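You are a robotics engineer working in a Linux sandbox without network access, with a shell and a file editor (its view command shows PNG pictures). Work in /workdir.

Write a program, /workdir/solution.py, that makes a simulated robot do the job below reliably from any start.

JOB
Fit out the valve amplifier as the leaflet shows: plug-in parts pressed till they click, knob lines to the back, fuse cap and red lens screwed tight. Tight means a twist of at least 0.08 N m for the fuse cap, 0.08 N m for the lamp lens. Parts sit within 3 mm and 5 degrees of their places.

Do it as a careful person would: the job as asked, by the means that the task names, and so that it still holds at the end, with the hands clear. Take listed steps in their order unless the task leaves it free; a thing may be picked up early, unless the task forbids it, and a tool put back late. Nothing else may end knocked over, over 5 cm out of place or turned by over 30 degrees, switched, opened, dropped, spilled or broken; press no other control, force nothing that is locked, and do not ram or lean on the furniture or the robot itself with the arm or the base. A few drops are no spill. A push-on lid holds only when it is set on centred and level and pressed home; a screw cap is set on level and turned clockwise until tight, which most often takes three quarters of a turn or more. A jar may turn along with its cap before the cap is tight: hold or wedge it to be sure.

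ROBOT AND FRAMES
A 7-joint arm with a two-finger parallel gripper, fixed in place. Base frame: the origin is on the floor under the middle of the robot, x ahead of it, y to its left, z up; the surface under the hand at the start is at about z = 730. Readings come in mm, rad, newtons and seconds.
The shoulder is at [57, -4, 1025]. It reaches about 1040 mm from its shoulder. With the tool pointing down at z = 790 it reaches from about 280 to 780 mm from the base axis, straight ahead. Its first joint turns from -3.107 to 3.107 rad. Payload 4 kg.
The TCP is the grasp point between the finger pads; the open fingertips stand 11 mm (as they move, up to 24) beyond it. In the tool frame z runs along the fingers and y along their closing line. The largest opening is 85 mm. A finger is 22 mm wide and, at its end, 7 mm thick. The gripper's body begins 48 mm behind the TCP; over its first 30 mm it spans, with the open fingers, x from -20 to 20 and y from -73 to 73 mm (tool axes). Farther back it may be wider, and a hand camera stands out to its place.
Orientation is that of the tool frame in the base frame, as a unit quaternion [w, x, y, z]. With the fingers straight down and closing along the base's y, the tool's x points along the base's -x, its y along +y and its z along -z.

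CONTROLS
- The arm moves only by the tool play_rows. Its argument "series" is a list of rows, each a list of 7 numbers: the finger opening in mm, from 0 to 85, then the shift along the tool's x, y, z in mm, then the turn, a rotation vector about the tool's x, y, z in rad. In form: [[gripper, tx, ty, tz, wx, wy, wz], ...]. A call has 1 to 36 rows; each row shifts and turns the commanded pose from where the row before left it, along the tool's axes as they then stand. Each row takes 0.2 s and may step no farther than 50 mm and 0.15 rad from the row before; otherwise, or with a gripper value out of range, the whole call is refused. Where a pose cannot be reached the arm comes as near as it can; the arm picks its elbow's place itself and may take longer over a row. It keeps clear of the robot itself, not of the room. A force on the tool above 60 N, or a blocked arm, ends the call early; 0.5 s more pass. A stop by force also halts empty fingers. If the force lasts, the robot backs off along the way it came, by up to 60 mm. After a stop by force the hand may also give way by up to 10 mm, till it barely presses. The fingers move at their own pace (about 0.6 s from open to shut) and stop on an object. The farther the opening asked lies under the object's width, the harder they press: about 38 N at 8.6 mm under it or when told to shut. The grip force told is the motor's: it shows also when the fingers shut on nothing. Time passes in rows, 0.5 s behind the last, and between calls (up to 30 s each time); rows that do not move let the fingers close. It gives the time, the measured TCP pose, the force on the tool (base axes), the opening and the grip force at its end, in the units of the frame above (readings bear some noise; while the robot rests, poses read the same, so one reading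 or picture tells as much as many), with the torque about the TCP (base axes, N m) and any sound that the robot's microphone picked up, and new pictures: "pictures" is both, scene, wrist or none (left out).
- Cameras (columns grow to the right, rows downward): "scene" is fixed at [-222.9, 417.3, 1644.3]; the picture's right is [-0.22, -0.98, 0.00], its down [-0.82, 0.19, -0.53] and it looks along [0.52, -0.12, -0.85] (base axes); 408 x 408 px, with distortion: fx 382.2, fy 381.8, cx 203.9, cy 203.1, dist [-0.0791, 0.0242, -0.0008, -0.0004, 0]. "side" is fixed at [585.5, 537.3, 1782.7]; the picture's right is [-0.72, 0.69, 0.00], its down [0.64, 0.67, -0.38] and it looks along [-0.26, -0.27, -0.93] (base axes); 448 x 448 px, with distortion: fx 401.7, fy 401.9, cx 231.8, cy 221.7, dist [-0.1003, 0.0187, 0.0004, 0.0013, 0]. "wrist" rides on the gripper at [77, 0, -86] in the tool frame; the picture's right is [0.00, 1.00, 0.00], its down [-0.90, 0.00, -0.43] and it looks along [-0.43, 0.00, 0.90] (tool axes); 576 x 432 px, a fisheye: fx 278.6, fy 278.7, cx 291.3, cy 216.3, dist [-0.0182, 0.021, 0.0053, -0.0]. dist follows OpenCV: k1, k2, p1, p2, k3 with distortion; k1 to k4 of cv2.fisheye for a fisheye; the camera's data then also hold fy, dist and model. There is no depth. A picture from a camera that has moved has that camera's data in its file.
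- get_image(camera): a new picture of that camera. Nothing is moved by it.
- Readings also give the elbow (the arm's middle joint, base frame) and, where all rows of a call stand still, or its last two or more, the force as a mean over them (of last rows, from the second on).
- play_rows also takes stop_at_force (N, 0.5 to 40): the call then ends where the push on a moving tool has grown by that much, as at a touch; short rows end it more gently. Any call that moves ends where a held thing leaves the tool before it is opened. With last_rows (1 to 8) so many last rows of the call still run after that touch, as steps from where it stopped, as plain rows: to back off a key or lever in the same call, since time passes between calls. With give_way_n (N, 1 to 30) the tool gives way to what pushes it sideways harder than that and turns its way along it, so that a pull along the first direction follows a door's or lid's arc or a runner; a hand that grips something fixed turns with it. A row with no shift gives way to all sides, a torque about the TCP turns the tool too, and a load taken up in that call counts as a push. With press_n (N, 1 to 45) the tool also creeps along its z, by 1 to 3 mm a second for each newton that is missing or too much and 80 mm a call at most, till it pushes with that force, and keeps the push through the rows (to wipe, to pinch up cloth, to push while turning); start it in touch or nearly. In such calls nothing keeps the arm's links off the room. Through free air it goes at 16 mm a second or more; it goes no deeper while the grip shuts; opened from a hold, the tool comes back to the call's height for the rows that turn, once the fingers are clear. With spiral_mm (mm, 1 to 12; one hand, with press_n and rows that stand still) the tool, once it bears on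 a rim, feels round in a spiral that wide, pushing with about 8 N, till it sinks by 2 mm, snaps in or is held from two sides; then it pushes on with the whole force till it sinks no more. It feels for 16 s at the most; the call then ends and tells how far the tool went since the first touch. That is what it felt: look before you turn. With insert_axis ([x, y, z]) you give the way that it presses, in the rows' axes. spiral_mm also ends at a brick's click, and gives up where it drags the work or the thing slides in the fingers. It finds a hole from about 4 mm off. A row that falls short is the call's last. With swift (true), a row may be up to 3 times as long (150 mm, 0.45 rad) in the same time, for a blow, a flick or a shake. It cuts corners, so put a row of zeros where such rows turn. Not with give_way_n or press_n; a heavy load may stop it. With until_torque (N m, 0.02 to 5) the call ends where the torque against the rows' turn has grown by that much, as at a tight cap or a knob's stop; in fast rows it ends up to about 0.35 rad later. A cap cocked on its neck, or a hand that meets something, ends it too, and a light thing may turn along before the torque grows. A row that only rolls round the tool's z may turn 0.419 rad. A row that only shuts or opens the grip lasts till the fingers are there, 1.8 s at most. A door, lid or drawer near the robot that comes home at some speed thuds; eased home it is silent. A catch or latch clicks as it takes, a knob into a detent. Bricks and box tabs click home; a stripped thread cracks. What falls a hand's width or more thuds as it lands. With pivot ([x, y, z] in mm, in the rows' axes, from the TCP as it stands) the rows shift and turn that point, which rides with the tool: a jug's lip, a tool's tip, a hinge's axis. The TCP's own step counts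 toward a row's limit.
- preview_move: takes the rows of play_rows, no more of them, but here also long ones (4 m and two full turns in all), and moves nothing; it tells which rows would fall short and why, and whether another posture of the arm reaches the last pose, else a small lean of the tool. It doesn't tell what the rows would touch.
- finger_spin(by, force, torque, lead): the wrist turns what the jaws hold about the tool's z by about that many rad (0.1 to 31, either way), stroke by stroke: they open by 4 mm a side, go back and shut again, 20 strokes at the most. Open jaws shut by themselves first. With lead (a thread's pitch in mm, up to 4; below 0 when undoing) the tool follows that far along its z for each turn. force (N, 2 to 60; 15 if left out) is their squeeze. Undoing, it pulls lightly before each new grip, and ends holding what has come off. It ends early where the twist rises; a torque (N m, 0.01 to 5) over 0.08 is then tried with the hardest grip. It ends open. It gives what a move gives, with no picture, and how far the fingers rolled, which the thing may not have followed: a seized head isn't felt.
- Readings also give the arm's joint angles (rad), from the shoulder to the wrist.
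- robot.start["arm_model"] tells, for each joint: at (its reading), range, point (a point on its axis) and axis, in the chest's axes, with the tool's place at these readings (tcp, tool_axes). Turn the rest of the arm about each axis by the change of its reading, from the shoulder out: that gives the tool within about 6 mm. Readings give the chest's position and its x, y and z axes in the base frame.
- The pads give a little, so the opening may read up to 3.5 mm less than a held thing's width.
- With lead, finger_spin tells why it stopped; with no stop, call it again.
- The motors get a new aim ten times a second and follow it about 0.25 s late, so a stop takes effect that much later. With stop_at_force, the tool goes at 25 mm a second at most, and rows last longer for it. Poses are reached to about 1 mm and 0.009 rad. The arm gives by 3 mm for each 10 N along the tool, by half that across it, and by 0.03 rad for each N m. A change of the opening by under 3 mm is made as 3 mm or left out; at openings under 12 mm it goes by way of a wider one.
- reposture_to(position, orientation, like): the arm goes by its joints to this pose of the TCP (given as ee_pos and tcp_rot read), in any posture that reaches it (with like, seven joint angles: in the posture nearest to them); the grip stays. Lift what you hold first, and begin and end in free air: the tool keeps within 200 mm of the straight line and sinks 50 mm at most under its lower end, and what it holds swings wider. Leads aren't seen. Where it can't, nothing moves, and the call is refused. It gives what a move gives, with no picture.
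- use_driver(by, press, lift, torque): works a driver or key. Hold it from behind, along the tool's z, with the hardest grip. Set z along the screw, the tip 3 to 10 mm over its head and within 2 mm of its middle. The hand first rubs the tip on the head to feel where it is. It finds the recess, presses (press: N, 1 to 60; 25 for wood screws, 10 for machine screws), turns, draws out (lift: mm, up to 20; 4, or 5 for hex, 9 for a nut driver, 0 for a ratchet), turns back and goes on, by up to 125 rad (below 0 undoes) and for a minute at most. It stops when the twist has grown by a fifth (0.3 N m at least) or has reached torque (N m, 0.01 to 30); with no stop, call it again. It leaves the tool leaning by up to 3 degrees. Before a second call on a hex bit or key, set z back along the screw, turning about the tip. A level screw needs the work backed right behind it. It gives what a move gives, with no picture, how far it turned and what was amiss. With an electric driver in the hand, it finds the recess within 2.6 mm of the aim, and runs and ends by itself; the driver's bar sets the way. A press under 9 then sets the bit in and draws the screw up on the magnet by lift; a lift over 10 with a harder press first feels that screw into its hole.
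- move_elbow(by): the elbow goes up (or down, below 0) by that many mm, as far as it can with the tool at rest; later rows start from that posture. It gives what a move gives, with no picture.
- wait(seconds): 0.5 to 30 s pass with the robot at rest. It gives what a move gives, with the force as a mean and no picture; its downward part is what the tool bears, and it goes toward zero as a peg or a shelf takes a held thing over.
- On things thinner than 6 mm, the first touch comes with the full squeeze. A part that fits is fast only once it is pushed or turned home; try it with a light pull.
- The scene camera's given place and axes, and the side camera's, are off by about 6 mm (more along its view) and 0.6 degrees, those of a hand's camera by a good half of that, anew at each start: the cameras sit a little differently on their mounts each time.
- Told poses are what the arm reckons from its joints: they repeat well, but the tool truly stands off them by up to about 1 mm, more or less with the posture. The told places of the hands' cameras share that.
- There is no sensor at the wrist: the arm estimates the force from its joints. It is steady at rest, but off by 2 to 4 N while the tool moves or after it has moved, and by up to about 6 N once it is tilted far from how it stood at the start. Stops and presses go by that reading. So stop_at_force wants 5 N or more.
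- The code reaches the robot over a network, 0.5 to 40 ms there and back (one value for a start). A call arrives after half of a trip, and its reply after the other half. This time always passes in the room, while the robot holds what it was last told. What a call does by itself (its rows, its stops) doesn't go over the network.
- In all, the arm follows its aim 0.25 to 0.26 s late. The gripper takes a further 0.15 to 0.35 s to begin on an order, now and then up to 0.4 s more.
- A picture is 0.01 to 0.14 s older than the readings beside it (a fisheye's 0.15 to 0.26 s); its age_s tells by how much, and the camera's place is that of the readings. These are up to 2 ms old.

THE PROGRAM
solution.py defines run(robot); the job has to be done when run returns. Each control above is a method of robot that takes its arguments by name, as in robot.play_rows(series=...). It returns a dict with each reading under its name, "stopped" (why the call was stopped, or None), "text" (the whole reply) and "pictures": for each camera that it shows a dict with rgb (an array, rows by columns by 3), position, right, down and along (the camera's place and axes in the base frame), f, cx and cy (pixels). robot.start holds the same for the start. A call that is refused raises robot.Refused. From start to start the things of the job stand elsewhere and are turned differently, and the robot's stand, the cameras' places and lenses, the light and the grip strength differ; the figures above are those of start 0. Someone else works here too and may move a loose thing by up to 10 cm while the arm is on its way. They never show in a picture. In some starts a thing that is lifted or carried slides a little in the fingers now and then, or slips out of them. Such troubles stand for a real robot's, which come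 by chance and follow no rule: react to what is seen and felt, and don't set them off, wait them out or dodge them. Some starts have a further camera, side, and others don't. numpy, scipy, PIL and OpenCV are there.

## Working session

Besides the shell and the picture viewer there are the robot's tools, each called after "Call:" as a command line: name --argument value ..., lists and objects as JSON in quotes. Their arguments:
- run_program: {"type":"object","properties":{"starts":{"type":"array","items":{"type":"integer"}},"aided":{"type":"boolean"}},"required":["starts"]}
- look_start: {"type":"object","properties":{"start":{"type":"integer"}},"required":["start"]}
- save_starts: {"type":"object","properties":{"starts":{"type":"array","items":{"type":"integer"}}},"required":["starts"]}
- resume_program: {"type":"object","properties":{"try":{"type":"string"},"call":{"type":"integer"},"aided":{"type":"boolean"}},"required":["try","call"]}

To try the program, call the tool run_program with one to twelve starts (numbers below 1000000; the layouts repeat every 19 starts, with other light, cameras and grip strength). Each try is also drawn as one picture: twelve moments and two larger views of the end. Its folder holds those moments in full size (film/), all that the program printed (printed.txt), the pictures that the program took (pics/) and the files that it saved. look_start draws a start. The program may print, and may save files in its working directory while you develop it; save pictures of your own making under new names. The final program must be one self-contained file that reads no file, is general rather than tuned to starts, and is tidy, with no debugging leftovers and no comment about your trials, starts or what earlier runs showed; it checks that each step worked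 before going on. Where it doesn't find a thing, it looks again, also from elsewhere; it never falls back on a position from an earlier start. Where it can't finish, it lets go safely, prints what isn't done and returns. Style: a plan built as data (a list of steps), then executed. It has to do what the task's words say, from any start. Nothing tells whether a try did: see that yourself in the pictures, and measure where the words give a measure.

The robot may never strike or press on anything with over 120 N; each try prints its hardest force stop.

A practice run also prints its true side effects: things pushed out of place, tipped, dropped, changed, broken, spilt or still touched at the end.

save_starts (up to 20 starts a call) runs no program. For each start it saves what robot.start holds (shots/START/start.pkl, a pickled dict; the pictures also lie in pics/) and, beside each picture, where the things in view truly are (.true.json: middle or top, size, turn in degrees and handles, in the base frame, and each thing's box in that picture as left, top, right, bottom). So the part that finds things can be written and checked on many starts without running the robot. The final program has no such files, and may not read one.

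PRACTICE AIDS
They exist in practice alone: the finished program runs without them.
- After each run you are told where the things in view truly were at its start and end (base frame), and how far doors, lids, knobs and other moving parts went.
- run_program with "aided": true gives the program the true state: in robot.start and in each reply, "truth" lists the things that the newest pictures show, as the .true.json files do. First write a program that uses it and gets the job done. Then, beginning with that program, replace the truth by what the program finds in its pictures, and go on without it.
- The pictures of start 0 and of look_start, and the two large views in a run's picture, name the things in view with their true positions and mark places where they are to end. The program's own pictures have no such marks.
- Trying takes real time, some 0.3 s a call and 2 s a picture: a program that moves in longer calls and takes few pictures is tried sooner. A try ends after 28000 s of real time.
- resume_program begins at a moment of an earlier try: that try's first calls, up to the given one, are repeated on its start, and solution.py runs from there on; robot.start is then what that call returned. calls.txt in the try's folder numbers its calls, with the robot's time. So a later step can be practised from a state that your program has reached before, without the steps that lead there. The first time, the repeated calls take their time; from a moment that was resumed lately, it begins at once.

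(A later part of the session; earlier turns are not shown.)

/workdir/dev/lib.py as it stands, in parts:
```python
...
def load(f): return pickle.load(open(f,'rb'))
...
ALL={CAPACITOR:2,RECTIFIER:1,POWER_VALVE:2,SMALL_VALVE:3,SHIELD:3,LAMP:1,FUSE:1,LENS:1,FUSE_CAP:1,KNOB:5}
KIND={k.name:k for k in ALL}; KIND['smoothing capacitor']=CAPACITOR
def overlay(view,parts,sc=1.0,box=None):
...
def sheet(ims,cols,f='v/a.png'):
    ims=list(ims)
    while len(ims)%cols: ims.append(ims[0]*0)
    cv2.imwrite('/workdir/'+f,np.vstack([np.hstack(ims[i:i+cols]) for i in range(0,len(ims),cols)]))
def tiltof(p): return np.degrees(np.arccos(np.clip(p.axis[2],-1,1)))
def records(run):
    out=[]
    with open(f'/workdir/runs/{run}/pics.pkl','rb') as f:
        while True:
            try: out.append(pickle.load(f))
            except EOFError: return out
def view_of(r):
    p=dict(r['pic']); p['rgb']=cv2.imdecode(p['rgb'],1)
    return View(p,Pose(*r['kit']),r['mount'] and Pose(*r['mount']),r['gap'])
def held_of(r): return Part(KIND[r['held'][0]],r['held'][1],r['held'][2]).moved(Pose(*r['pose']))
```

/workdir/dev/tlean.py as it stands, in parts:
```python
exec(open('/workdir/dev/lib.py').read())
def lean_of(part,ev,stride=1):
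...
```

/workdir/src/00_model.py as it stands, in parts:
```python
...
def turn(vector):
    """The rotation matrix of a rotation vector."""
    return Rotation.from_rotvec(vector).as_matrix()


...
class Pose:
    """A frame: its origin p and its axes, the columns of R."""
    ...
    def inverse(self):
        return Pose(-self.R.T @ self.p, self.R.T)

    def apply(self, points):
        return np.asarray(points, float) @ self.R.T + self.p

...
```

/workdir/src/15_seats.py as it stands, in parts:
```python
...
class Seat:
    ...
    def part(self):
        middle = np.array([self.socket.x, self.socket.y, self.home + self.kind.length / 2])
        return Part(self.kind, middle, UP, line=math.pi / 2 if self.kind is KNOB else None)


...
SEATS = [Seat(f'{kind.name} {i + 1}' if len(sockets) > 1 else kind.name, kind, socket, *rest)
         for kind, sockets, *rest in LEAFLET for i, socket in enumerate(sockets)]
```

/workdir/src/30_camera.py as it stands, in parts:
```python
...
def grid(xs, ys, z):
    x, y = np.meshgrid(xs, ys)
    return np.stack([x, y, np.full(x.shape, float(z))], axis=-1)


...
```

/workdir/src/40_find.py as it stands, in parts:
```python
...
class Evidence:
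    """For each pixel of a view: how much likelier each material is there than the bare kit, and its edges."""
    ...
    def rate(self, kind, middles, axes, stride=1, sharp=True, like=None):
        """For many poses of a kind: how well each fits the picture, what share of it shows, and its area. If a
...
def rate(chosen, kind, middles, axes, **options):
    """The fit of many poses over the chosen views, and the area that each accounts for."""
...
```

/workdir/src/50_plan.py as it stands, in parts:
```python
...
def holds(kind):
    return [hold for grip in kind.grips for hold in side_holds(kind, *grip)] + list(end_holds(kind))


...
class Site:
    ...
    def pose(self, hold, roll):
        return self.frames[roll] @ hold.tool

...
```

```bash
cd /workdir && export OMP_NUM_THREADS=1 && tail -22 runs/032_start2013/log.txt | cut -c1-190; echo; awk '/^== valve shield 1/,/^== valve shield 2/' runs/032_start2001/log.txt | grep -v ' repo ' | cut -c1-170 | head -70; head -12 dev/tdrift.py; cat dev/lib.py
```

```text
    326 play n10 press_n=25 [ 38.9  63.  876. ] F [6.5 5.4 5.4] gap 42.9  
  HOLD true-believed (tool) [-0.9 -0.   0.2] tilt 13 / 12.6
    343 play n10 press_n=25 [ 44.1  63.1 876.4] F [11.1  9.3  2.9] gap 42.9  
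  HOLD true-believed (tool) [-1.7 -0.  -0.6] tilt 8 / 12.7
  TROUBLE in insert the part does not go in
    345 play n4  [ 44.4  54.8 888.8] F [ 0.6 -0.6 -2. ] gap 42.9  
    346 play n4  [ 44.3  54.7 888.8] F [ 0.6 -0.7 -1.9] gap 42.9  
  NOTE back_out False
    348 play n4  [ 44.3  54.7 888.8] F [ 0.5 -0.6 -1.9] gap 42.9  
    349 repo n0  [ 36.9  54.  970.4] F [ 0.2  0.7 -1.7] gap 42.9  
    351 repo n0  [-263.4   31.1  929.9] F [ 0.8  1.  -1.1] gap 42.9  
    352 repo n0  [-288.9   64.1  845.5] F [ 0.3 -0.1 -0.2] gap 42.9  
    354 play n1 stop_at_force=12 [-287.8   63.5  835.7] F [-0.2 -0.4  0.6] gap 42.9  
    355 play n4 stop_at_force=10 [-288.5   63.5  832.3] F [-0.2 -1.3  1.7] gap 42.9 stopped in row 4: the force on the tool changed by as much as was asked; the commanded pose now lies on th
    357 play n2  [-287.4   64.7  843.6] F [ 0.3 -1.4 -0.8] gap 42.9  
  TROUBLE in set_down that place is not free
    359 play n29 stop_at_force=6 [-287.4   64.   832.6] F [-0.4 -0.7  0.7] gap 42.9 stopped in row 5: the force on the tool changed by as much as was asked; the commanded pose now lies on th
    360 play n1  [-287.4   64.   832.6] F [-0.3 -0.2  0.6] gap 52.9  
    361 play n1 stop_at_force=12 [-287.2   64.4  848.1] F [-0.5 -1.  -0.1] gap 52.9  
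    362 play n1 stop_at_force=12 [-286.7   64.3  862.8] F [ 0.2 -0.6 -0.4] gap 52.9  
    369 play n8 stop_at_force=15 [-286.2   64.  1020.5] F [ 0.   0.2 -0.1] gap 52.9  
END real 210 cpu 43

== valve shield 1 real 517 cpu 66
  INSPECT valve shield [ 334.3 -186.3  756. ] az 140 tilt 90.0 sc 1.21 | true (array([-0.9, -0.1,  0.4]), 90)
  MOVE (55, 1) cost 3.5 open 46 46 held at [-6.6  0.  12.3] to valve shield [-128.    2.  826.] az 0 tilt 0.0 sc 0.00 hand az -150
    1008 play n1  [ 335.3 -258.   831.2] F [ 1.   0.1 -0.3] gap 46.0  
    1022 play n2 stop_at_force=12 [ 333.  -185.5  784.8] F [-1.2 -0.2  0.8] gap 46.0  
    1023 play n4 stop_at_force=10 [ 333.1 -184.8  769.4] F [-1.  -1.2 -1.2] gap 46.0  
    1024 play n1 stop_at_force=10 [ 333.3 -185.4  770.6] F [-0.8 -0.5 -0.3] gap 46.0  
    1025 play n1  [ 332.8 -185.2  770.7] F [ 1.  -0.8  1.9] gap 28.0  
    1026 play n3  [ 332.9 -185.2  793.9] F [-1.1 -1.1 -0.1] gap 28.0  
  HOLD true-believed (tool) [-0.7 -0.4  0.3] tilt 93 / 89.8
  HOLD true-believed (tool) [-5.4 -0.1 10.5] tilt 24 / 0.2
    1039 play n3 stop_at_force=10 [-140.    -5.6  889. ] F [ 1.   1.  -1.2] gap 28.0  
    1040 play n1 stop_at_force=10 [-140.2   -4.6  888.4] F [ 0.9  0.7 -0.3] gap 28.0  
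    1047 play n10 press_n=18 [-145.3   -4.8  829.6] F [-0.4 -0.6  0.1] gap 28.0 stopped in row 10: it sank and bears again, or is held from two sides; the commanded pose 
  HOLD true-believed (tool) [-6.7  0.  10.6] tilt 16 / 4.8
    1050 play n10 press_n=18 [-145.3   -4.3  828.6] F [-2.9 -1.6 17.7] gap 28.0  
  HOLD true-believed (tool) [-7.  -0.3 10.1] tilt 17 / 5.8
    1052 play n1  [-145.5   -4.9  827.6] F [ 0.3  0.9 -1.9] gap 46.4  
    1053 play n7  [-143.8   -4.   884.4] F [ 0.7  1.1 -1.1] gap 46.4  
    1055 play n1 stop_at_force=12 [-143.7   -3.8  899.5] F [ 1.1  0.1 -1.1] gap 46.4  
    1056 play n1  [-143.8   -3.7  899.5] F [ 1.1 -0.1 -1.2] gap 0.0  
    1066 play n2 stop_at_force=12 [-128.4    2.   892.5] F [-0.9 -1.3 -0.4] gap 0.0  
    1067 play n2 stop_at_force=10 [-128.1    2.6  887.8] F [-1.3 -0.6  1.7] gap 0.0  
    1068 play n1 stop_at_force=10 [-127.5    1.9  887.6] F [-0.7  0.2  0.4] gap 0.0  
    1070 play n11 stop_at_force=7 [-128.5    2.2  886.2] F [-0.1  0.8 -0.2] gap 0.0 stopped in row 8: the force on the tool changed by as much as was asked; the commanded
    1072 play n10 press_n=20 [-131.4    3.2  884.1] F [-6.5 -0.7 20.5] gap 0.0  
    1075 play n10 press_n=35 [-132.4    3.7  883.9] F [-8.9 -3.7 35. ] gap 0.0  
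    1076 play n4  [-123.    -0.   886.6] F [-2.2  0.9  0.3] gap 0.0  
  PRESS_TOP 1.6 (20, 35)
  MOVE (55, 1) cost 3.5 open 46 46 held at [-6.6  0.  12.3] to valve shield [-128.    2.  826.] az 0 tilt 0.0 sc 0.00 hand az -150
    1077 play n1 stop_at_force=12 [-123.    -0.1  901.6] F [-0.8 -0.3  0. ] gap 0.0  
    1079 play n1  [-122.9   -0.   901.5] F [-0.8 -0.2  0. ] gap 46.4  
    1091 play n5 stop_at_force=12 [-139.5   -4.8  841.2] F [ 0.7 -1.1 -2.1] gap 46.4  
    1092 play n4 stop_at_force=10 [-140.1   -5.4  828.1] F [ 0.3  1.4 -0.6] gap 46.4  
    1093 play n1 stop_at_force=10 [-140.4   -4.6  828. ] F [ 0.7  0.1 -0.8] gap 46.4  
    1095 play n1  [-140.4   -4.5  828.1] F [ 1.6  0.7 -0.5] gap 28.4  
    1097 play n8  [-139.7   -5.6  899.1] F [ 0.3  0.6 -1.4] gap 28.4  
  HOLD true-believed (tool) [-3.2  0.5  1. ] tilt 6 / 0.2
  TROUBLE in set_in the part does not sit properly
    1098 play n4  [-140.    -5.5  899.1] F [ 0.2  0.7 -1.3] gap 28.4  
    1104 play n1 stop_at_force=12 [-266.1  -60.7  802.7] F [0.2 0.6 0.7] gap 28.4  
    1106 play n4 stop_at_force=10 [-265.3  -59.3  788.9] F [ 0.5  0.1 -0.4] gap 28.4  
    1106 play n1 stop_at_force=10 [-266.8  -60.1  788.6] F [ 0.8 -0.8 -1.2] gap 28.4  
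    1108 play n1  [-267.   -59.9  789.1] F [ 0.7 -0.9 -0.1] gap 46.0  
    1109 play n7  [-266.3  -59.8  855.6] F [ 0.6 -0.3 -1.1] gap 46.0  
    1111 play n1  [-266.4  -59.7  855.6] F [ 0.5 -0.3 -1.1] gap 85.2  
  INSPECT valve shield [188.6  25.7 756. ] az 94 tilt 90.0 sc 1.43 | true (array([-0.9, -0.3,  0.4]), 90)
  MOVE (81, -1) cost 5.4 open 36 40 held at [11.6  0.  20.2] to valve shield [-128.    2.  826.] az 0 tilt 0.0 sc 0.00 hand az 180
    1130 play n1  [150.5 -71.3 833.8] F [ 0.2  0.6 -1.3] gap 36.4  
    1142 play n3 stop_at_force=12 [196.4  17.2 790.3] F [-0.7  0.2  0.6] gap 36.4  
    1144 play n4 stop_at_force=10 [196.2  18.7 776.4] F [ 0.6 -0.5 -0.6] gap 36.4  
    1144 play n1 stop_at_force=10 [197.   17.8 776.8] F [-0.1 -1.2  0.6] gap 36.4  
    1145 play n1  [197.1  17.8 777.1] F [-0.1 -0.6  2.4] gap 28.0  
    1147 play n5  [196.3  17.9 824.1] F [-1.6 -1.8 -0.4] gap 28.0  
  HOLD true-believed (tool) [-0.1 -0.5  0.4] tilt 90 / 90.1
  NOTE back_out False
  TROUBLE in set_in there is no free way
    1149 play n4  [196.5  18.  824.3] F [-1.5 -1.8 -0.1] gap 28.0  
    1165 play n1 stop_at_force=12 [ 167.3 -153.8  779.7] F [ 1.1  1.  -3.6] gap 28.0  
    1167 play n4 stop_at_force=10 [ 168.6 -154.1  766.1] F [ 1.8  0.2 -2.1] gap 28.0  
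    1168 play n1 stop_at_force=10 [ 167.7 -153.6  766.1] F [ 2.1 -0.5 -2.7] gap 28.0  
    1169 play n1  [ 167.5 -153.6  766.1] F [ 2.1 -0.5 -2.6] gap 46.0  
    1171 play n7  [ 168.  -153.8  831.7] F [ 2.4  0.1 -3.4] gap 46.0  
    1172 play n1  [ 168.  -153.7  831.8] F [ 2.3  0.  -3.5] gap 85.2  
  INSPECT valve shield [274.4  13.1 756. ] az -77 tilt 90.0 sc 1.26 | true (array([-1.2,  0.1,  0.4]), 90)
  MOVE (36, 1) cost 3.2 open 46 46 held at [-9.2  0.   5.9] to valve shield [-128.    2.  826.] az 0 tilt 0.0 sc 0.00 hand az -150
    1189 play n1  [231.4   5.6 850.4] F [ 0.4 -1.9  0.6] gap 46.0  
    1200 play n2 stop_at_force=12 [274.5  14.1 780.6] F [-0.6 -0.4 -1.3] gap 46.0  
    1201 play n4 stop_at_force=10 [274.   13.8 767.5] F [ 2.4  0.5 -1. ] gap 46.0  
    1202 play n1 stop_at_force=10 [273.8  13.7 767.4] F [ 2.5  0.5 -1. ] gap 46.0  
import glob,re,sys,collections,numpy as np
D=collections.defaultdict(list)
for f in sorted(sum((glob.glob('/workdir/runs/%s_start*/log.txt'%a) for a in sys.argv[1:]),[])):
    prev=None;seat=''
    for l in open(f):
        if l.startswith('=='): seat=re.sub(r' \d$','',l[3:l.index(' real')]); n=0
        m=re.match(r'\s+(\d+) (\w+) n\d+ (.*?)\[(.*?)\] F \[(.*?)\] gap (\S+)(.*)',l)
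        if not m: continue
        p=np.array(m[4].split(),float); t=int(m[1])
        if 'press_n' in m[3] and float(m[6])>1:
            if 'press_n' not in prev[2]: D[seat].append((np.hypot(*(p-prev[0])[:2]),(p-prev[0])[2],t-prev[1],'snap' in m[7]))
            else: D[seat+' again'].append((np.hypot(*(p-prev[0])[:2]),(p-prev[0])[2],t-prev[1],'snap' in m[7]))
import glob,sys,pickle,time,os
for f in sorted(glob.glob('/workdir/src/*.py')): exec(compile(open(f).read(),f,'exec'))
np.set_printoptions(precision=2,suppress=True,linewidth=200)
sys.path.insert(0,'/workdir/dev')
def load(f): return pickle.load(open(f,'rb'))
def survey(s):
    d=load(f'/workdir/data/s{s}.pkl'); kit=Pose(*d['kit']); m=Pose(*d['mount'])
    vs=[View(p,kit,m,85) for p in d['pics']]
    T=[dict(t,k=kit.inverse().apply(t['centre'])) for t in d['truth']]
    return vs,T,kit
def mosaic(vs,u0=-560,u1=560,v0=-240,v1=250,s=1.0,z=750):
    P=grid(np.arange(u0,u1,s),np.arange(v1,v0,-s),z); best=np.zeros(P.shape[:2]); out=np.zeros(P.shape,np.float32)
    for v in vs:
        px=v.project(P); w=sample(v.free,px)*(v.eye[2]-z)/np.linalg.norm(P-v.eye,axis=-1)**1.2
        m=w>best; out[m]=sample(v.rgb,px)[m]; best[m]=w[m]
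    return np.ascontiguousarray(out[:,:,::-1].clip(0,255).astype(np.uint8))
STARTS=[0,1,2,3,4,5,6,7,8,9,13,14,16,17]
ALL={CAPACITOR:2,RECTIFIER:1,POWER_VALVE:2,SMALL_VALVE:3,SHIELD:3,LAMP:1,FUSE:1,LENS:1,FUSE_CAP:1,KNOB:5}
KIND={k.name:k for k in ALL}; KIND['smoothing capacitor']=CAPACITOR
def overlay(view,parts,sc=1.0,box=None):
    im=np.ascontiguousarray(view.rgb[:,:,::-1].clip(0,255).astype(np.uint8)); o=np.zeros(2)
    if box is not None:
        c=view.project(box[0]); n=int(box[1]*view.focal[0]/np.linalg.norm(box[0]-view.eye)); im=cv2.getRectSubPix(im,(n,n),tuple(c.tolist())); o=c-(n-1)/2; sc=box[2]/n
    im=cv2.resize(im,None,fx=sc,fy=sc,interpolation=cv2.INTER_CUBIC)
    if box is not None: im=cv2.resize(im,(box[2],box[2]))
    for p in parts:
        d=unit(view.eye-p.middle); c=p.axis@d; f=unit(d-p.axis*c+1e-6); F=np.stack([p.axis,f,np.cross(p.axis,f)])
        e=stencil(p.kind).edges[int(round(np.arccos(np.clip(c,-1,1))/STENCIL_ANGLES[1]))]@F+p.middle
        for q in (view.project(e)-o+.5)*sc-.5:
            x,y=int(round(q[0])),int(round(q[1]))
            if 0<=x<im.shape[1] and 0<=y<im.shape[0]: im[y:y+2,x:x+2]=(255,0,255)
        q=(view.project(p.at(p.kind.length))-o+.5)*sc-.5; cv2.circle(im,(int(q[0]),int(q[1])),2,(0,255,255),-1)
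    return im
def sheet(ims,cols,f='v/a.png'):
    ims=list(ims)
    while len(ims)%cols: ims.append(ims[0]*0)
    cv2.imwrite('/workdir/'+f,np.vstack([np.hstack(ims[i:i+cols]) for i in range(0,len(ims),cols)]))
def tiltof(p): return np.degrees(np.arccos(np.clip(p.axis[2],-1,1)))
def records(run):
    out=[]
    with open(f'/workdir/runs/{run}/pics.pkl','rb') as f:
        while True:
            try: out.append(pickle.load(f))
            except EOFError: return out
def view_of(r):
    p=dict(r['pic']); p['rgb']=cv2.imdecode(p['rgb'],1)
    return View(p,Pose(*r['kit']),r['mount'] and Pose(*r['mount']),r['gap'])
def held_of(r): return Part(KIND[r['held'][0]],r['held'][1],r['held'][2]).moved(Pose(*r['pose']))
```

```bash
cd /workdir && export OMP_NUM_THREADS=1 && cat src/30_camera.py | sed -n 1,75p; ls runs | sed 's/_start.*//' | uniq -c | tail -22 | tr '\n' ' '; du -sh runs; nproc
```

```text
# ---------------------------------------------------------------- cameras

class View:
    """One picture and its camera, placed in the kit's frame."""

    def __init__(self, picture, kit, mount_error=None, gap=None):
        self.picture, self.gap = picture, gap
        self.rgb = np.asarray(picture['rgb'], np.float32)
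        self.focal = np.array([picture['f'], picture.get('fy', picture['f'])], np.float32)
        self.middle = np.array([picture['cx'], picture['cy']], np.float32)
        self.k = [float(k) for k in picture.get('dist', ())] + [0.0] * 4
        self.fisheye = picture.get('model') == 'fisheye'
        u, _, vt = np.linalg.svd(np.column_stack([picture['right'], picture['down'], picture['along']]))
        self.told = Pose(np.array(picture['position'], float), u @ vt)
        self.place(kit, mount_error)

    def place(self, kit, mount_error=None):
        self.mount_error = mount_error or Pose(np.zeros(3), np.eye(3))
        self.pose = kit.inverse() @ self.told @ self.mount_error
        self.eye = self.pose.p

    def _lens(self, t):
        t2 = t * t
        return 1 + t2 * (self.k[0] + t2 * (self.k[1] + t2 * (self.k[2] + t2 * self.k[3])))

    def project(self, points):
        return self.project_own((np.asarray(points, float) - self.eye) @ self.pose.R)

    def project_own(self, q):
        """The pixels of points that are given in the camera's own axes."""
        if self.fisheye:
            r = np.hypot(q[..., 0], q[..., 1]) + 1e-9
            t = np.minimum(np.arctan2(r, q[..., 2]), 1.5)
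            return q[..., :2] * (t * self._lens(t) / r)[..., None] * self.focal + self.middle
        m = q[..., :2] / np.maximum(q[..., 2:], 1e-6)
        r2 = np.minimum((m * m).sum(axis=-1, keepdims=True), 1.0)
        return m * (1 + r2 * (self.k[0] + r2 * self.k[1])) * self.focal + self.middle

    def rays(self, pixels):
        """The directions in which a fisheye sees these pixels."""
        m = (np.asarray(pixels, float) - self.middle) / self.focal
        d = np.linalg.norm(m, axis=-1) + 1e-9
        t = d
        for _ in range(5):
            t = d / self._lens(t)
        return np.concatenate([m * (np.sin(t) / d)[..., None], np.cos(t)[..., None]], axis=-1) @ self.pose.R.T

    def free(self):
        """1 at the pixels that show the room, 0 at those outside the lens or hidden by the hand."""
        mask = np.zeros(self.rgb.shape[:2], np.uint8)
        cv2.circle(mask, np.rint(self.middle).astype(int).tolist(), int(1.04 * self.focal[0]) if self.fisheye else 9999, 1, -1)
        if self.gap is not None:
            to_camera = (CAMERA_MOUNT @ self.mount_error).inverse()
            corners = np.vstack([np.eye(3), -np.eye(3)])
            for piece in hand_pieces(round(self.gap))[:12]:
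                skin = piece[:, None, :3] + corners * (0.8 * piece[:, None, 3:] + 1.2)
                hull = cv2.convexHull(self.project_own(to_camera.apply(skin.reshape(-1, 3))).astype(np.int32))
                cv2.fillConvexPoly(mask, hull, 0)
        return mask.astype(np.float32)


def sample(image, pixels):
    """The image's values at pixels of any array shape; 0 outside of it."""
    flat = np.asarray(pixels, np.float32).reshape(-1, 2)
    padded = np.zeros((math.ceil(max(len(flat), 1) / 1024) * 1024, 2), np.float32)
    padded[:len(flat)] = flat
    values = cv2.remap(image, padded.reshape(-1, 1024, 2), None, cv2.INTER_LINEAR)
    return values.reshape(len(padded), -1)[:len(flat)].reshape(np.shape(pixels)[:-1] + image.shape[2:])


def grid(xs, ys, z):
    x, y = np.meshgrid(xs, ys)
    return np.stack([x, y, np.full(x.shape, float(z))], axis=-1)
      1 008       1 009       1 010       1 011       1 012       1 013       2 014      12 015       2 016       3 017       2 018      10 019       4 020       1 021       4 022       4 023       4 027       4 028       1 029       4 030       4 031       4 032 6.1G	runs
1
```

```bash
cd /workdir && export OMP_NUM_THREADS=1 && cat > dev/tslide.py <<'E'
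import glob,re,sys,collections,numpy as np
rows=[];n=collections.Counter()
for f in sorted(glob.glob('/workdir/runs/0[12]*_start*/log.txt')+glob.glob('/workdir/runs/03*_start*/log.txt')):
    k=0;seat='';run=f.split('/')[-2]
    for l in open(f):
        if l.startswith('=='): seat=l[3:l.index(' real')]
        if l.startswith('  MOVE'): k=0; mv=l.split('cost')[0][7:]+l[l.index('held at')+7:l.index(' to ')]
        if 'press_n' in l or 'NOTE tilt' in l: k=9
        m=re.search(r'HOLD.*\[(.*?)\] tilt (\S+) / (\S+)',l)
        if m:
            k+=1
            if k==2:
                v=np.array(m[1].replace(',',' ').split(),float); d=abs(float(m[2])-float(m[3])); n[run]+=1
                if np.abs(v).max()<30 and (d>=4 or np.abs(v).max()>3): rows.append('%s %s %s %s dt %.0f'%(run,seat,mv,v,d))
print(len(n),sum(n.values())); print('\n'.join(rows))
E
python dev/tslide.py
```

```text
38 622
016_start8 capacitor 2 (30, 1)  [-9.   0.  19.8] [ 4.5 -0.6 -0.7] dt 12
016_start8 capacitor 2 (55, 1)  [ 7.8  0.  19.9] [ 4.4  0.6 -8. ] dt 33
016_start8 power valve 2 (42, 1)  [-14.1   0.   -0.9] [-3.1  1.9 -0.5] dt 3
016_start8 valve shield 3 (120, 1)  [ 0.2  0.  16.2] [ 0.2  0.  -4.8] dt 6
019_start12 capacitor 2 (48, 1)  [ 3.4  0.  14.3] [0.  0.6 5.2] dt 1
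019_start12 valve shield 2 (42, 1)  [-12.    0.    7.8] [0.1 1.3 1.1] dt 179
019_start12 pilot lamp (30, 1)  [-6.   0.  26.2] [ 0.8 -0.3  0.2] dt 6
020_start11 valve shield 1 (36, 1)  [-9.2  0.   5.9] [ 1.5 -0.3  0. ] dt 179
022_start12 small valve 3 (48, 1)  [-5.2  0.  17.4] [-2.3  0.2  3.9] dt 3
022_start12 pilot lamp (30, 1)  [-5.5  0.  26. ] [ 0.  -0.3 -0. ] dt 5
023_start59 pilot lamp (36, 1)  [-3.7  0.  27.8] [-0.   0.2 -0.6] dt 8
023_start60 pilot lamp (30, 1)  [-6.   0.  26.2] [ 1.5 -0.5  0.5] dt 10
023_start60 pilot lamp (30, 1)  [-6.   0.  26.2] [ 0.6 -0.6  0.7] dt 8
028_start2001 power valve 2 (72, 1)  [-20.6   0.   10.8] [-0.6  0.3  0.8] dt 5
028_start2001 valve shield 3 (42, 1)  [-12.    0.    7.8] [0.7 1.1 2.7] dt 7
028_start2002 pilot lamp (30, 1)  [-5.5  0.  26. ] [ 0.5 -0.6 -1.4] dt 5
028_start2008 small valve 1 (81, 1)  [15.6  0.  24.9] [3.3 0.6 0.6] dt 1
028_start2008 small valve 2 (30, 1)  [-6.7  0.  13.7] [-3.6 -0.7  1.4] dt 12
030_start2005 small valve 2 (42, 1)  [-5.4  0.  17.7] [ 1.6 -0.2 -1.4] dt 7
030_start2006 small valve 2 (81, -1)  [-15.6   0.   24.9] [-1.9 -0.  -1.9] dt 6
031_start17 power valve 2 (55, 1)  [-14.8   0.    3.7] [-4.   0.9 -1.1] dt 2
032_start2001 small valve 3 (72, 1)  [-3.3  0.  19.8] [ 3.1 -0.1  1.9] dt 0
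032_start2001 valve shield 1 (55, 1)  [-6.6  0.  12.3] [-5.4 -0.1 10.5] dt 24
032_start2012 capacitor 1 (63, -1)  [-0.9  0.  22.6] [-4.1  0.2  1.6] dt 1
```

```bash
cd /workdir && export OMP_NUM_THREADS=1 && cat > dev/mkhold.py <<'E'
exec(open('/workdir/dev/lib.py').read())
out=[]
for d in sorted(glob.glob('/workdir/runs/01[6-9]_start*')+glob.glob('/workdir/runs/0[2-9]*_start*')):
    if not os.path.exists(d+'/pics.pkl'): continue
    run=d.split('/')[-1]
    try: R=records(run)
    except Exception as e: print(run,e); continue
    for r in R:
        if r['tag']!='hold' or not r['truth'] or not r['held']: continue
        h=held_of(r); kit=Pose(*r['kit'])
        T=[dict(t,k=kit.inverse().apply(t['centre'])) for t in r['truth'] if t['name'].endswith(h.kind.name)]
        if not T: continue
        t=min(T,key=lambda t:np.linalg.norm(t['k']-h.middle))
        if np.linalg.norm(t['k']-h.middle)>25: continue
        seat=[s for s in SEATS if s.name==r['seat']][0]
        over=np.linalg.norm((h.middle-seat.part.middle)[:2])<10 and h.axis[2]>0.97
        r=dict(r,run=run,t=t,truth=None,stage=('above' if h.middle[2]-seat.part.middle[2]>seat.entry-seat.home+6 else 'in') if over else 'lift'); out.append(r)
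pickle.dump(out,open('/workdir/data/holds.pkl','wb')); print(collections.Counter(r['stage'] for r in out))
E
python dev/mkhold.py; cat > dev/thold.py <<'E'
exec(open('/workdir/dev/lib.py').read())
H=[r for r in load('/workdir/data/holds.pkl') if r['stage']=='above']
ims=[]
for kind in ALL:
    rs=[r for r in H if r['held'][0]==kind.name]; rs.sort(key=lambda r:-r['t']['tilt'] if r['t']['tilt']<90 else 0)
    for r in rs[:1]+rs[len(rs)//2:len(rs)//2+1]:
        v=view_of(r); h=held_of(r); im=overlay(v,[h],box=(h.middle,max(kind.length*1.3,60),240)); cv2.putText(im,'%d'%r['t']['tilt'],(3,15),0,0.5,(0,0,255),1); ims.append(im)
sheet(ims,5)
E
python dev/thold.py
```

```text
Counter({'lift': 668, 'above': 563, 'in': 406})
```

View /workdir/v/a.png

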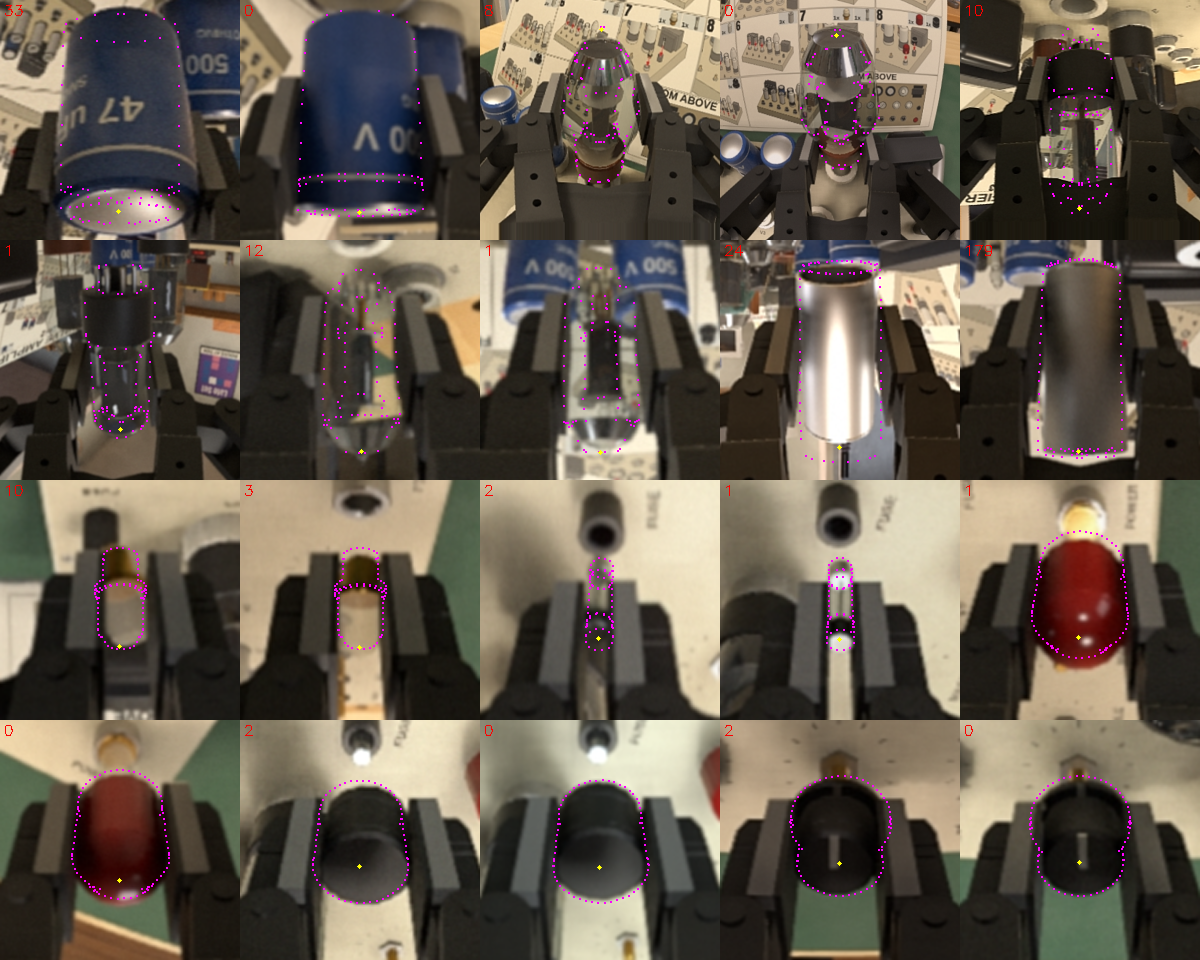

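```bash
cd /workdir && export OMP_NUM_THREADS=1 && cat > dev/thold.py <<'E'
exec(open('/workdir/dev/lib.py').read())
H=[r for r in load('/workdir/data/holds.pkl') if r['stage']=='above' and KIND[r['held'][0]].length>50 and r['t']['tilt']<90]
out=[];t0=time.time()
for r in H:
    v=view_of(r); h=held_of(r); e=Evidence(v); pose=Pose(*r['pose']); x,y,z=pose.R.T
    ths=np.radians(np.arange(-36,36.1,3)); ds=np.arange(-12,12.1,1.5)
    side=np.cross(y,h.axis); F=[]
    for th in ths:
        ax=turn(y*th)@h.axis; g=grid(ds,ds,0).reshape(-1,3); mid=h.middle+g[:,:1]*side+g[:,1:2]*h.axis
        F.append(rate([(e,1.0)],h.kind,mid,np.tile(ax,(len(mid),1)),like=replace(h,axis=ax))[0].reshape(len(ds),len(ds)))
    d=r['t']['k']-h.middle
    out.append(dict(run=r['run'],seat=r['seat'],kind=h.kind.name,F=np.array(F,np.float32),tilt=r['t']['tilt'],bt=tiltof(h),d=(d@side,d@h.axis),tcp=((pose.p-h.middle)@side,(pose.p-h.middle)@h.axis),zs=(z@side,z@h.axis),gap=r['gap']))
pickle.dump(out,open('/workdir/data/holdfit.pkl','wb')); print(len(out),time.time()-t0)
E
python dev/thold.py; cat > dev/thold2.py <<'E'
exec(open('/workdir/dev/lib.py').read())
O=load('/workdir/data/holdfit.pkl'); ths=np.arange(-36,36.1,3); ds=np.arange(-12,12.1,1.5)
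for kind in ALL:
    rs=[o for o in O if o['kind']==kind.name]
    if not rs: continue
    rows=[]
    for o in rs:
        F=o['F']; i,a,b=np.unravel_index(F.argmax(),F.shape); near=F[11:14,7:10,7:10].max()
        rows.append((F.max()-near,ths[i],ds[b],ds[a],near,o))
    rows.sort(key=lambda r:-r[0]); print(kind.name,len(rows),'gain pct',np.percentile([r[0] for r in rows],[50,90]),'|th| pct',np.percentile([abs(r[1]) for r in rows],[50,90]))
    for k,r in enumerate(rows):
        o=r[5]
        if k<4 or o['tilt']>=6: print('   #%d gain %.2f near %.2f th %.0f d %.1f %.1f | true t%d d %.1f %.1f'%(k,r[0],r[4],r[1],r[2],r[3],o['tilt'],*o['d']),o['run'])
E
python dev/thold2.py
```

```text
388 117.96841359138489
capacitor 90 gain pct [0.06 0.2 ] |th| pct [ 3. 15.]
   #0 gain 0.59 near 0.18 th 12 d 6.0 6.0 | true t7 d 4.6 5.4 031_start17
   #1 gain 0.46 near 0.22 th -9 d -3.0 4.5 | true t6 d -3.3 6.3 030_start2005
   #2 gain 0.40 near 0.42 th -3 d 0.0 6.0 | true t0 d 0.8 4.4 030_start2001
   #3 gain 0.37 near 0.28 th 18 d -12.0 -9.0 | true t0 d -0.1 -0.6 020_start0
   #5 gain 0.28 near 0.37 th -33 d -4.5 1.5 | true t33 d -9.1 1.0 016_start8
   #7 gain 0.27 near 0.47 th 30 d 6.0 3.0 | true t11 d 4.9 6.5 031_start2007
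   #18 gain 0.14 near 0.73 th -12 d -3.0 -3.0 | true t12 d -4.3 -1.7 016_start8
   #56 gain 0.03 near 0.87 th 0 d 3.0 1.5 | true t6 d -2.6 4.4 032_start2012
rectifier valve 43 gain pct [0.01 0.05] |th| pct [ 3.  11.4]
   #0 gain 0.18 near 0.12 th 6 d 7.5 0.0 | true t8 d 6.3 1.5 031_start17
   #1 gain 0.08 near 0.21 th 3 d 3.0 -1.5 | true t4 d 2.5 -0.3 031_start2001
   #2 gain 0.06 near 0.30 th -30 d -12.0 1.5 | true t0 d 0.5 -0.8 027_start2030
   #3 gain 0.05 near 0.41 th 3 d 4.5 -3.0 | true t0 d 0.9 -0.9 022_start4
power valve 74 gain pct [0.05 0.11] |th| pct [ 6. 33.]
   #0 gain 0.32 near -0.02 th -6 d 0.0 9.0 | true t8 d -5.4 6.0 032_start2001
   #1 gain 0.22 near 0.04 th 15 d 12.0 3.0 | true t8 d 6.4 5.0 032_start2014
   #2 gain 0.13 near 0.18 th -36 d -4.5 -7.5 | true t1 d -0.8 0.1 028_start2002
   #3 gain 0.13 near 0.15 th -12 d -1.5 4.5 | true t10 d -6.3 6.0 031_start17
small valve 101 gain pct [0.04 0.09] |th| pct [ 6. 24.]
   #0 gain 0.21 near 0.05 th 9 d 0.0 -4.5 | true t1 d -0.3 -3.5 023_start72
   #1 gain 0.20 near 0.01 th 36 d 10.5 12.0 | true t1 d 0.1 -3.4 028_start2008
   #2 gain 0.16 near 0.08 th -12 d -1.5 3.0 | true t8 d -2.6 1.5 031_start2001
   #3 gain 0.13 near 0.12 th -15 d -1.5 4.5 | true t10 d -5.4 2.5 031_start17
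   #10 gain 0.09 near 0.07 th 12 d 7.5 -1.5 | true t12 d 3.8 0.6 028_start2008
   #18 gain 0.08 near 0.11 th -6 d 1.5 1.5 | true t8 d -2.6 0.8 031_start2001
   #33 gain 0.05 near 0.26 th 6 d 3.0 0.0 | true t8 d 2.8 0.7 031_start2001
   #34 gain 0.05 near 0.13 th 3 d -7.5 0.0 | true t7 d -2.1 -0.1 030_start2005
   #48 gain 0.04 near 0.14 th -21 d 0.0 -3.0 | true t6 d -4.0 1.2 031_start17
   #57 gain 0.03 near 0.23 th 6 d 7.5 9.0 | true t6 d 2.2 -1.6 030_start2006
   #65 gain 0.03 near 0.20 th -3 d 4.5 0.0 | true t7 d -1.7 1.3 032_start2001
   #97 gain 0.00 near 0.30 th 3 d 1.5 0.0 | true t6 d 2.7 -0.1 031_start17
valve shield 80 gain pct [0.11 0.23] |th| pct [15. 24.]
   #0 gain 0.31 near -0.32 th -30 d 12.0 7.5 | true t1 d -0.6 -0.2 027_start2004
   #1 gain 0.30 near -0.19 th 15 d -7.5 0.0 | true t1 d 0.8 -0.8 032_start2001
   #2 gain 0.28 near -0.23 th 21 d 1.5 -4.5 | true t7 d 1.3 -2.5 028_start2001
   #3 gain 0.27 near -0.22 th 15 d 3.0 -1.5 | true t1 d -0.3 0.0 020_start11
   #21 gain 0.17 near 0.48 th 6 d 10.5 4.5 | true t24 d 11.7 -1.6 032_start2001
   #50 gain 0.07 near 0.12 th 9 d 3.0 1.5 | true t6 d 2.7 2.0 032_start2001
```

```bash
cd /workdir && export OMP_NUM_THREADS=1 && cat > dev/tpress.py <<'E'
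import glob,re,sys,collections,numpy as np
n=collections.Counter()
for f in sorted(sum((glob.glob('/workdir/runs/%s_start*/log.txt'%a) for a in sys.argv[1:]),[])):
    run=f.split('/')[-2]; S=open(f).read()
    for blk in S.split('\n== ')[1:]:
        seat=re.sub(r' \d$','',blk[:blk.index(' real')])
        for mv in blk.split('  MOVE')[1:]:
            P=[l for l in mv.split('\n') if 'press_n' in l]
            if not P: continue
            held=[l for l in P if 'gap 0.' not in l and 'gap -0' not in l]; top=[l for l in P if l not in held]
            c=next((i+1 for i,l in enumerate(held) if 'snap' in l),0)
            n[seat,'click@%d/%d'%(c,len(held)), ('top '+('click' if any('snap' in l for l in top) else 'none')) if 'PRESS_TOP' in mv else '']+=1
            if seat not in('fuse','lamp lens','fuse cap') and not c: print(run,seat,mv.split('cost')[0],[ (l.split(']')[0].split('[')[1].split()[2], l[l.index('gap'):][9:60]) for l in held],re.findall('PRESS_TOP.*|SEATED.*',mv))
for k,v in sorted(n.items()): print(k,v)
E
python dev/tpress.py 019 020 022 023 027 028 | cut -c1-330; python - <<'E'
exec(open('/workdir/dev/lib.py').read())
last=None
for r in records('032_start2001'):
    kit=Pose(*r['kit'])
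    for t in r['truth'] or []:
        k=kit.inverse().apply(t['centre'])-SEATS[5].part.middle
        if t['name'].endswith('small valve') and np.linalg.norm(k)<12:
            s=(round(k[2]),t['tilt'])
            if s!=last: print(r['seat'],r['tag'],k.round(0),t['tilt']); last=s
E
```

```text
019_start10 valve shield  (48, 1)  [('822.4', ' ')] ['PRESS_TOP True', 'SEATED valve shield 1 (array([0.2, 0.5, 0.3]), 0, 160.0)']
019_start10 valve shield  (72, 1)  [('869.4', ' ')] ['PRESS_TOP True', 'SEATED valve shield 2 (array([ 0.4, -0.2,  0.3]), 0, 144.0)']
019_start10 valve shield  (36, 1)  [('838.7', ' ')] ['PRESS_TOP True', 'SEATED valve shield 3 (array([-0.1, -0.2,  0.3]), 0, -143.0)']
019_start10 pilot lamp  (42, 1)  [('826.8', ' ')] ['PRESS_TOP True', 'SEATED pilot lamp (array([-0.3,  0.6,  1.3]), 0, 104.0)']
019_start12 valve shield  (42, 1)  [('879.', ' '), ('878.7', ' ')] []
019_start12 valve shield  (63, 1)  [('822.1', ' ')] ['PRESS_TOP True', 'SEATED valve shield 3 (array([-0.8, -0.9, -0. ]), 0, -100.0)']
019_start12 pilot lamp  (30, 1)  [('829.4', 'stopped in row 10: it sank and bears again, or is h')] ['PRESS_TOP True', 'SEATED pilot lamp (array([-0.4, -1.1,  1. ]), 0, -26.0)']
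019_start14 valve shield  (42, 1)  [('824.3', ' ')] ['PRESS_TOP True', 'SEATED valve shield 2 (array([0.8, 0.7, 0. ]), 0, -128.0)']
019_start14 pilot lamp  (48, 1)  [('823.9', ' ')] ['PRESS_TOP True', 'SEATED pilot lamp (array([ 0.5, -0.1,  1. ]), 0, 15.0)']
019_start5 pilot lamp  (30, 1)  [('828.3', ' ')] ['PRESS_TOP True', 'SEATED pilot lamp (array([ 0.1, -1. ,  1.1]), 0, 47.0)']
019_start5 control knob  (0, 1)  [('826.5', ' ')] ['PRESS_TOP True', 'SEATED control knob 3 (array([ 0.3, -0.7,  0.1]), 0, -46.0)']
019_start5 control knob  (0, 1)  [('826.5', 'stopped in row 10: it sank and bears again, or is h')] ['PRESS_TOP True', 'SEATED control knob 4 (array([-49.7,  -0.7,   0.1]), 0, -46.0)']
020_start1 power valve  (72, 1)  [('834.9', ' '), ('834.7', ' ')] []
020_start11 valve shield  (36, 1)  [('880.8', ' '), ('881.8', ' ')] []
020_start11 pilot lamp  (36, 1)  [('828.3', 'stopped in row 10: it sank and bears again, or is h'), ('827.8', ' ')] ['PRESS_TOP True', 'SEATED pilot lamp (array([-0.6,  0.4,  1. ]), 0, -13.0)']
022_start0 pilot lamp  (30, 1)  [('829.4', ' '), ('829.3', ' ')] ['PRESS_TOP True', 'SEATED pilot lamp (array([0.4, 1.2, 1.1]), 0, -13.0)']
022_start1 valve shield  (63, 1)  [('822.1', ' '), ('821.7', ' ')] ['PRESS_TOP True', 'SEATED valve shield 1 (array([-1.4, -0.4,  0.4]), 0, 170.0)']
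022_start1 pilot lamp  (42, 1)  [('826.9', ' '), ('827.', ' ')] ['PRESS_TOP True', 'SEATED pilot lamp (array([-0.3,  0.4,  1.4]), 0, -31.0)']
022_start12 pilot lamp  (30, 1)  [('828.9', 'stopped in row 10: it sank and bears again, or is h'), ('828.5', ' ')] ['PRESS_TOP True', 'SEATED pilot lamp (array([-0.1, -0.7,  1.2]), 0, -27.0)']
022_start4 pilot lamp  (48, 1)  [('823.8', ' '), ('823.7', ' ')] ['PRESS_TOP True', 'SEATED pilot lamp (array([-0.7,  0.4,  1.3]), 0, -45.0)']
023_start59 pilot lamp  (36, 1)  [('828.9', 'stopped in row 10: it sank and bears again, or is h'), ('828.3', ' ')] ['PRESS_TOP True', 'SEATED pilot lamp (array([-0.4,  0.3,  1. ]), 0, -63.0)']
023_start60 pilot lamp  (30, 1)  [('825.', ' '), ('825.1', ' ')] ['PRESS_TOP False']
023_start60 pilot lamp  (30, 1)  [('828.4', 'stopped in row 10: it sank and bears again, or is h'), ('828.', ' ')] ['PRESS_TOP False']
023_start60 pilot lamp  (30, 1)  [('828.6', ' '), ('828.6', ' ')] ['PRESS_TOP False']
023_start60 pilot lamp  (30, 1)  [('826.7', ' '), ('826.7', ' ')] ['PRESS_TOP False']
023_start60 pilot lamp  (30, 1)  [('824.6', ' '), ('824.6', ' ')] ['PRESS_TOP True', 'SEATED pilot lamp (array([0.5, 0.3, 0.6]), 0, -33.0)']
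023_start72 pilot lamp  (42, 1)  [('828.9', 'stopped in row 10: it sank and bears again, or is h'), ('828.4', ' ')] ['PRESS_TOP True', 'SEATED pilot lamp (array([-0.4,  0.8,  1.3]), 0, -24.0)']
027_start2004 pilot lamp  (30, 1)  [('828.', ' '), ('828.', ' ')] ['PRESS_TOP True', 'SEATED pilot lamp (array([-0.4, -0.8,  1.5]), 0, 104.0)']
027_start2028 pilot lamp  (30, 1)  [('829.8', 'stopped in row 10: it sank and bears again, or is h'), ('829.6', ' ')] ['PRESS_TOP True', 'SEATED pilot lamp (array([-1.7, -1.4,  1.4]), 0, 89.0)']
027_start2030 pilot lamp  (36, 1)  [('826.1', ' '), ('826.1', ' ')] ['PRESS_TOP True', 'SEATED pilot lamp (array([0.5, 0.5, 1.2]), 0, 4.0)']
027_start75 pilot lamp  (30, 1)  [('826.9', ' '), ('827.', ' ')] ['PRESS_TOP True', 'SEATED pilot lamp (array([0.7, 0. , 1.1]), 0, -16.0)']
028_start2001 pilot lamp  (81, -1)  [] []
028_start2002 pilot lamp  (30, 1)  [('828.4', 'stopped in row 10: it sank and bears again, or is h'), ('827.9', ' ')] ['PRESS_TOP True', 'SEATED pilot lamp (array([-0.2, -0.4,  1.4]), 0, -48.0)']
028_start2002 control knob  (0, 1)  [('825.6', ' '), ('825.5', ' ')] ['PRESS_TOP True', 'SEATED control knob 3 (array([-0.1, -0.3,  0.4]), 0, -90.0)']
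028_start2003 pilot lamp  (30, 1)  [('829.3', ' '), ('829.3', ' ')] ['PRESS_TOP True', 'SEATED pilot lamp (array([-0.4,  0.5,  1.2]), 0, -32.0)']
028_start2008 pilot lamp  (30, 1)  [('828.7', 'stopped in row 10: it sank and bears again, or is h'), ('828.3', ' ')] ['PRESS_TOP True', 'SEATED pilot lamp (array([ 0.4, -0.2,  1.6]), 0, -32.0)']
('capacitor', 'click@1/1', '') 46
('control knob', 'click@0/1', 'top click') 2
('control knob', 'click@0/2', 'top click') 1
('control knob', 'click@1/1', '') 86
('control knob', 'click@2/2', '') 6
('fuse', 'click@0/1', 'top none') 19
('fuse cap', 'click@0/1', '') 19
('lamp lens', 'click@0/1', '') 19
('pilot lamp', 'click@0/0', '') 1
('pilot lamp', 'click@0/1', 'top click') 4
('pilot lamp', 'click@0/2', 'top click') 15
('pilot lamp', 'click@0/2', 'top none') 4
('power valve', 'click@0/2', '') 1
('power valve', 'click@1/1', '') 44
('rectifier valve', 'click@1/1', '') 22
('small valve', 'click@1/1', '') 59
('small valve', 'click@2/2', '') 2
('valve shield', 'click@0/1', 'top click') 5
('valve shield', 'click@0/2', '') 2
('valve shield', 'click@0/2', 'top click') 1
('valve shield', 'click@1/1', '') 38
('valve shield', 'click@2/2', '') 16
small valve 1 hold [1. 1. 1.] 4
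small valve 1 lean [1. 1. 1.] 3
valve shield 1 hold [4. 5. 2.] 14
valve shield 1 hold [4. 5. 2.] 15
valve shield 1 hold [0. 0. 4.] 2
valve shield 1 hold [0. 0. 4.] 1
```

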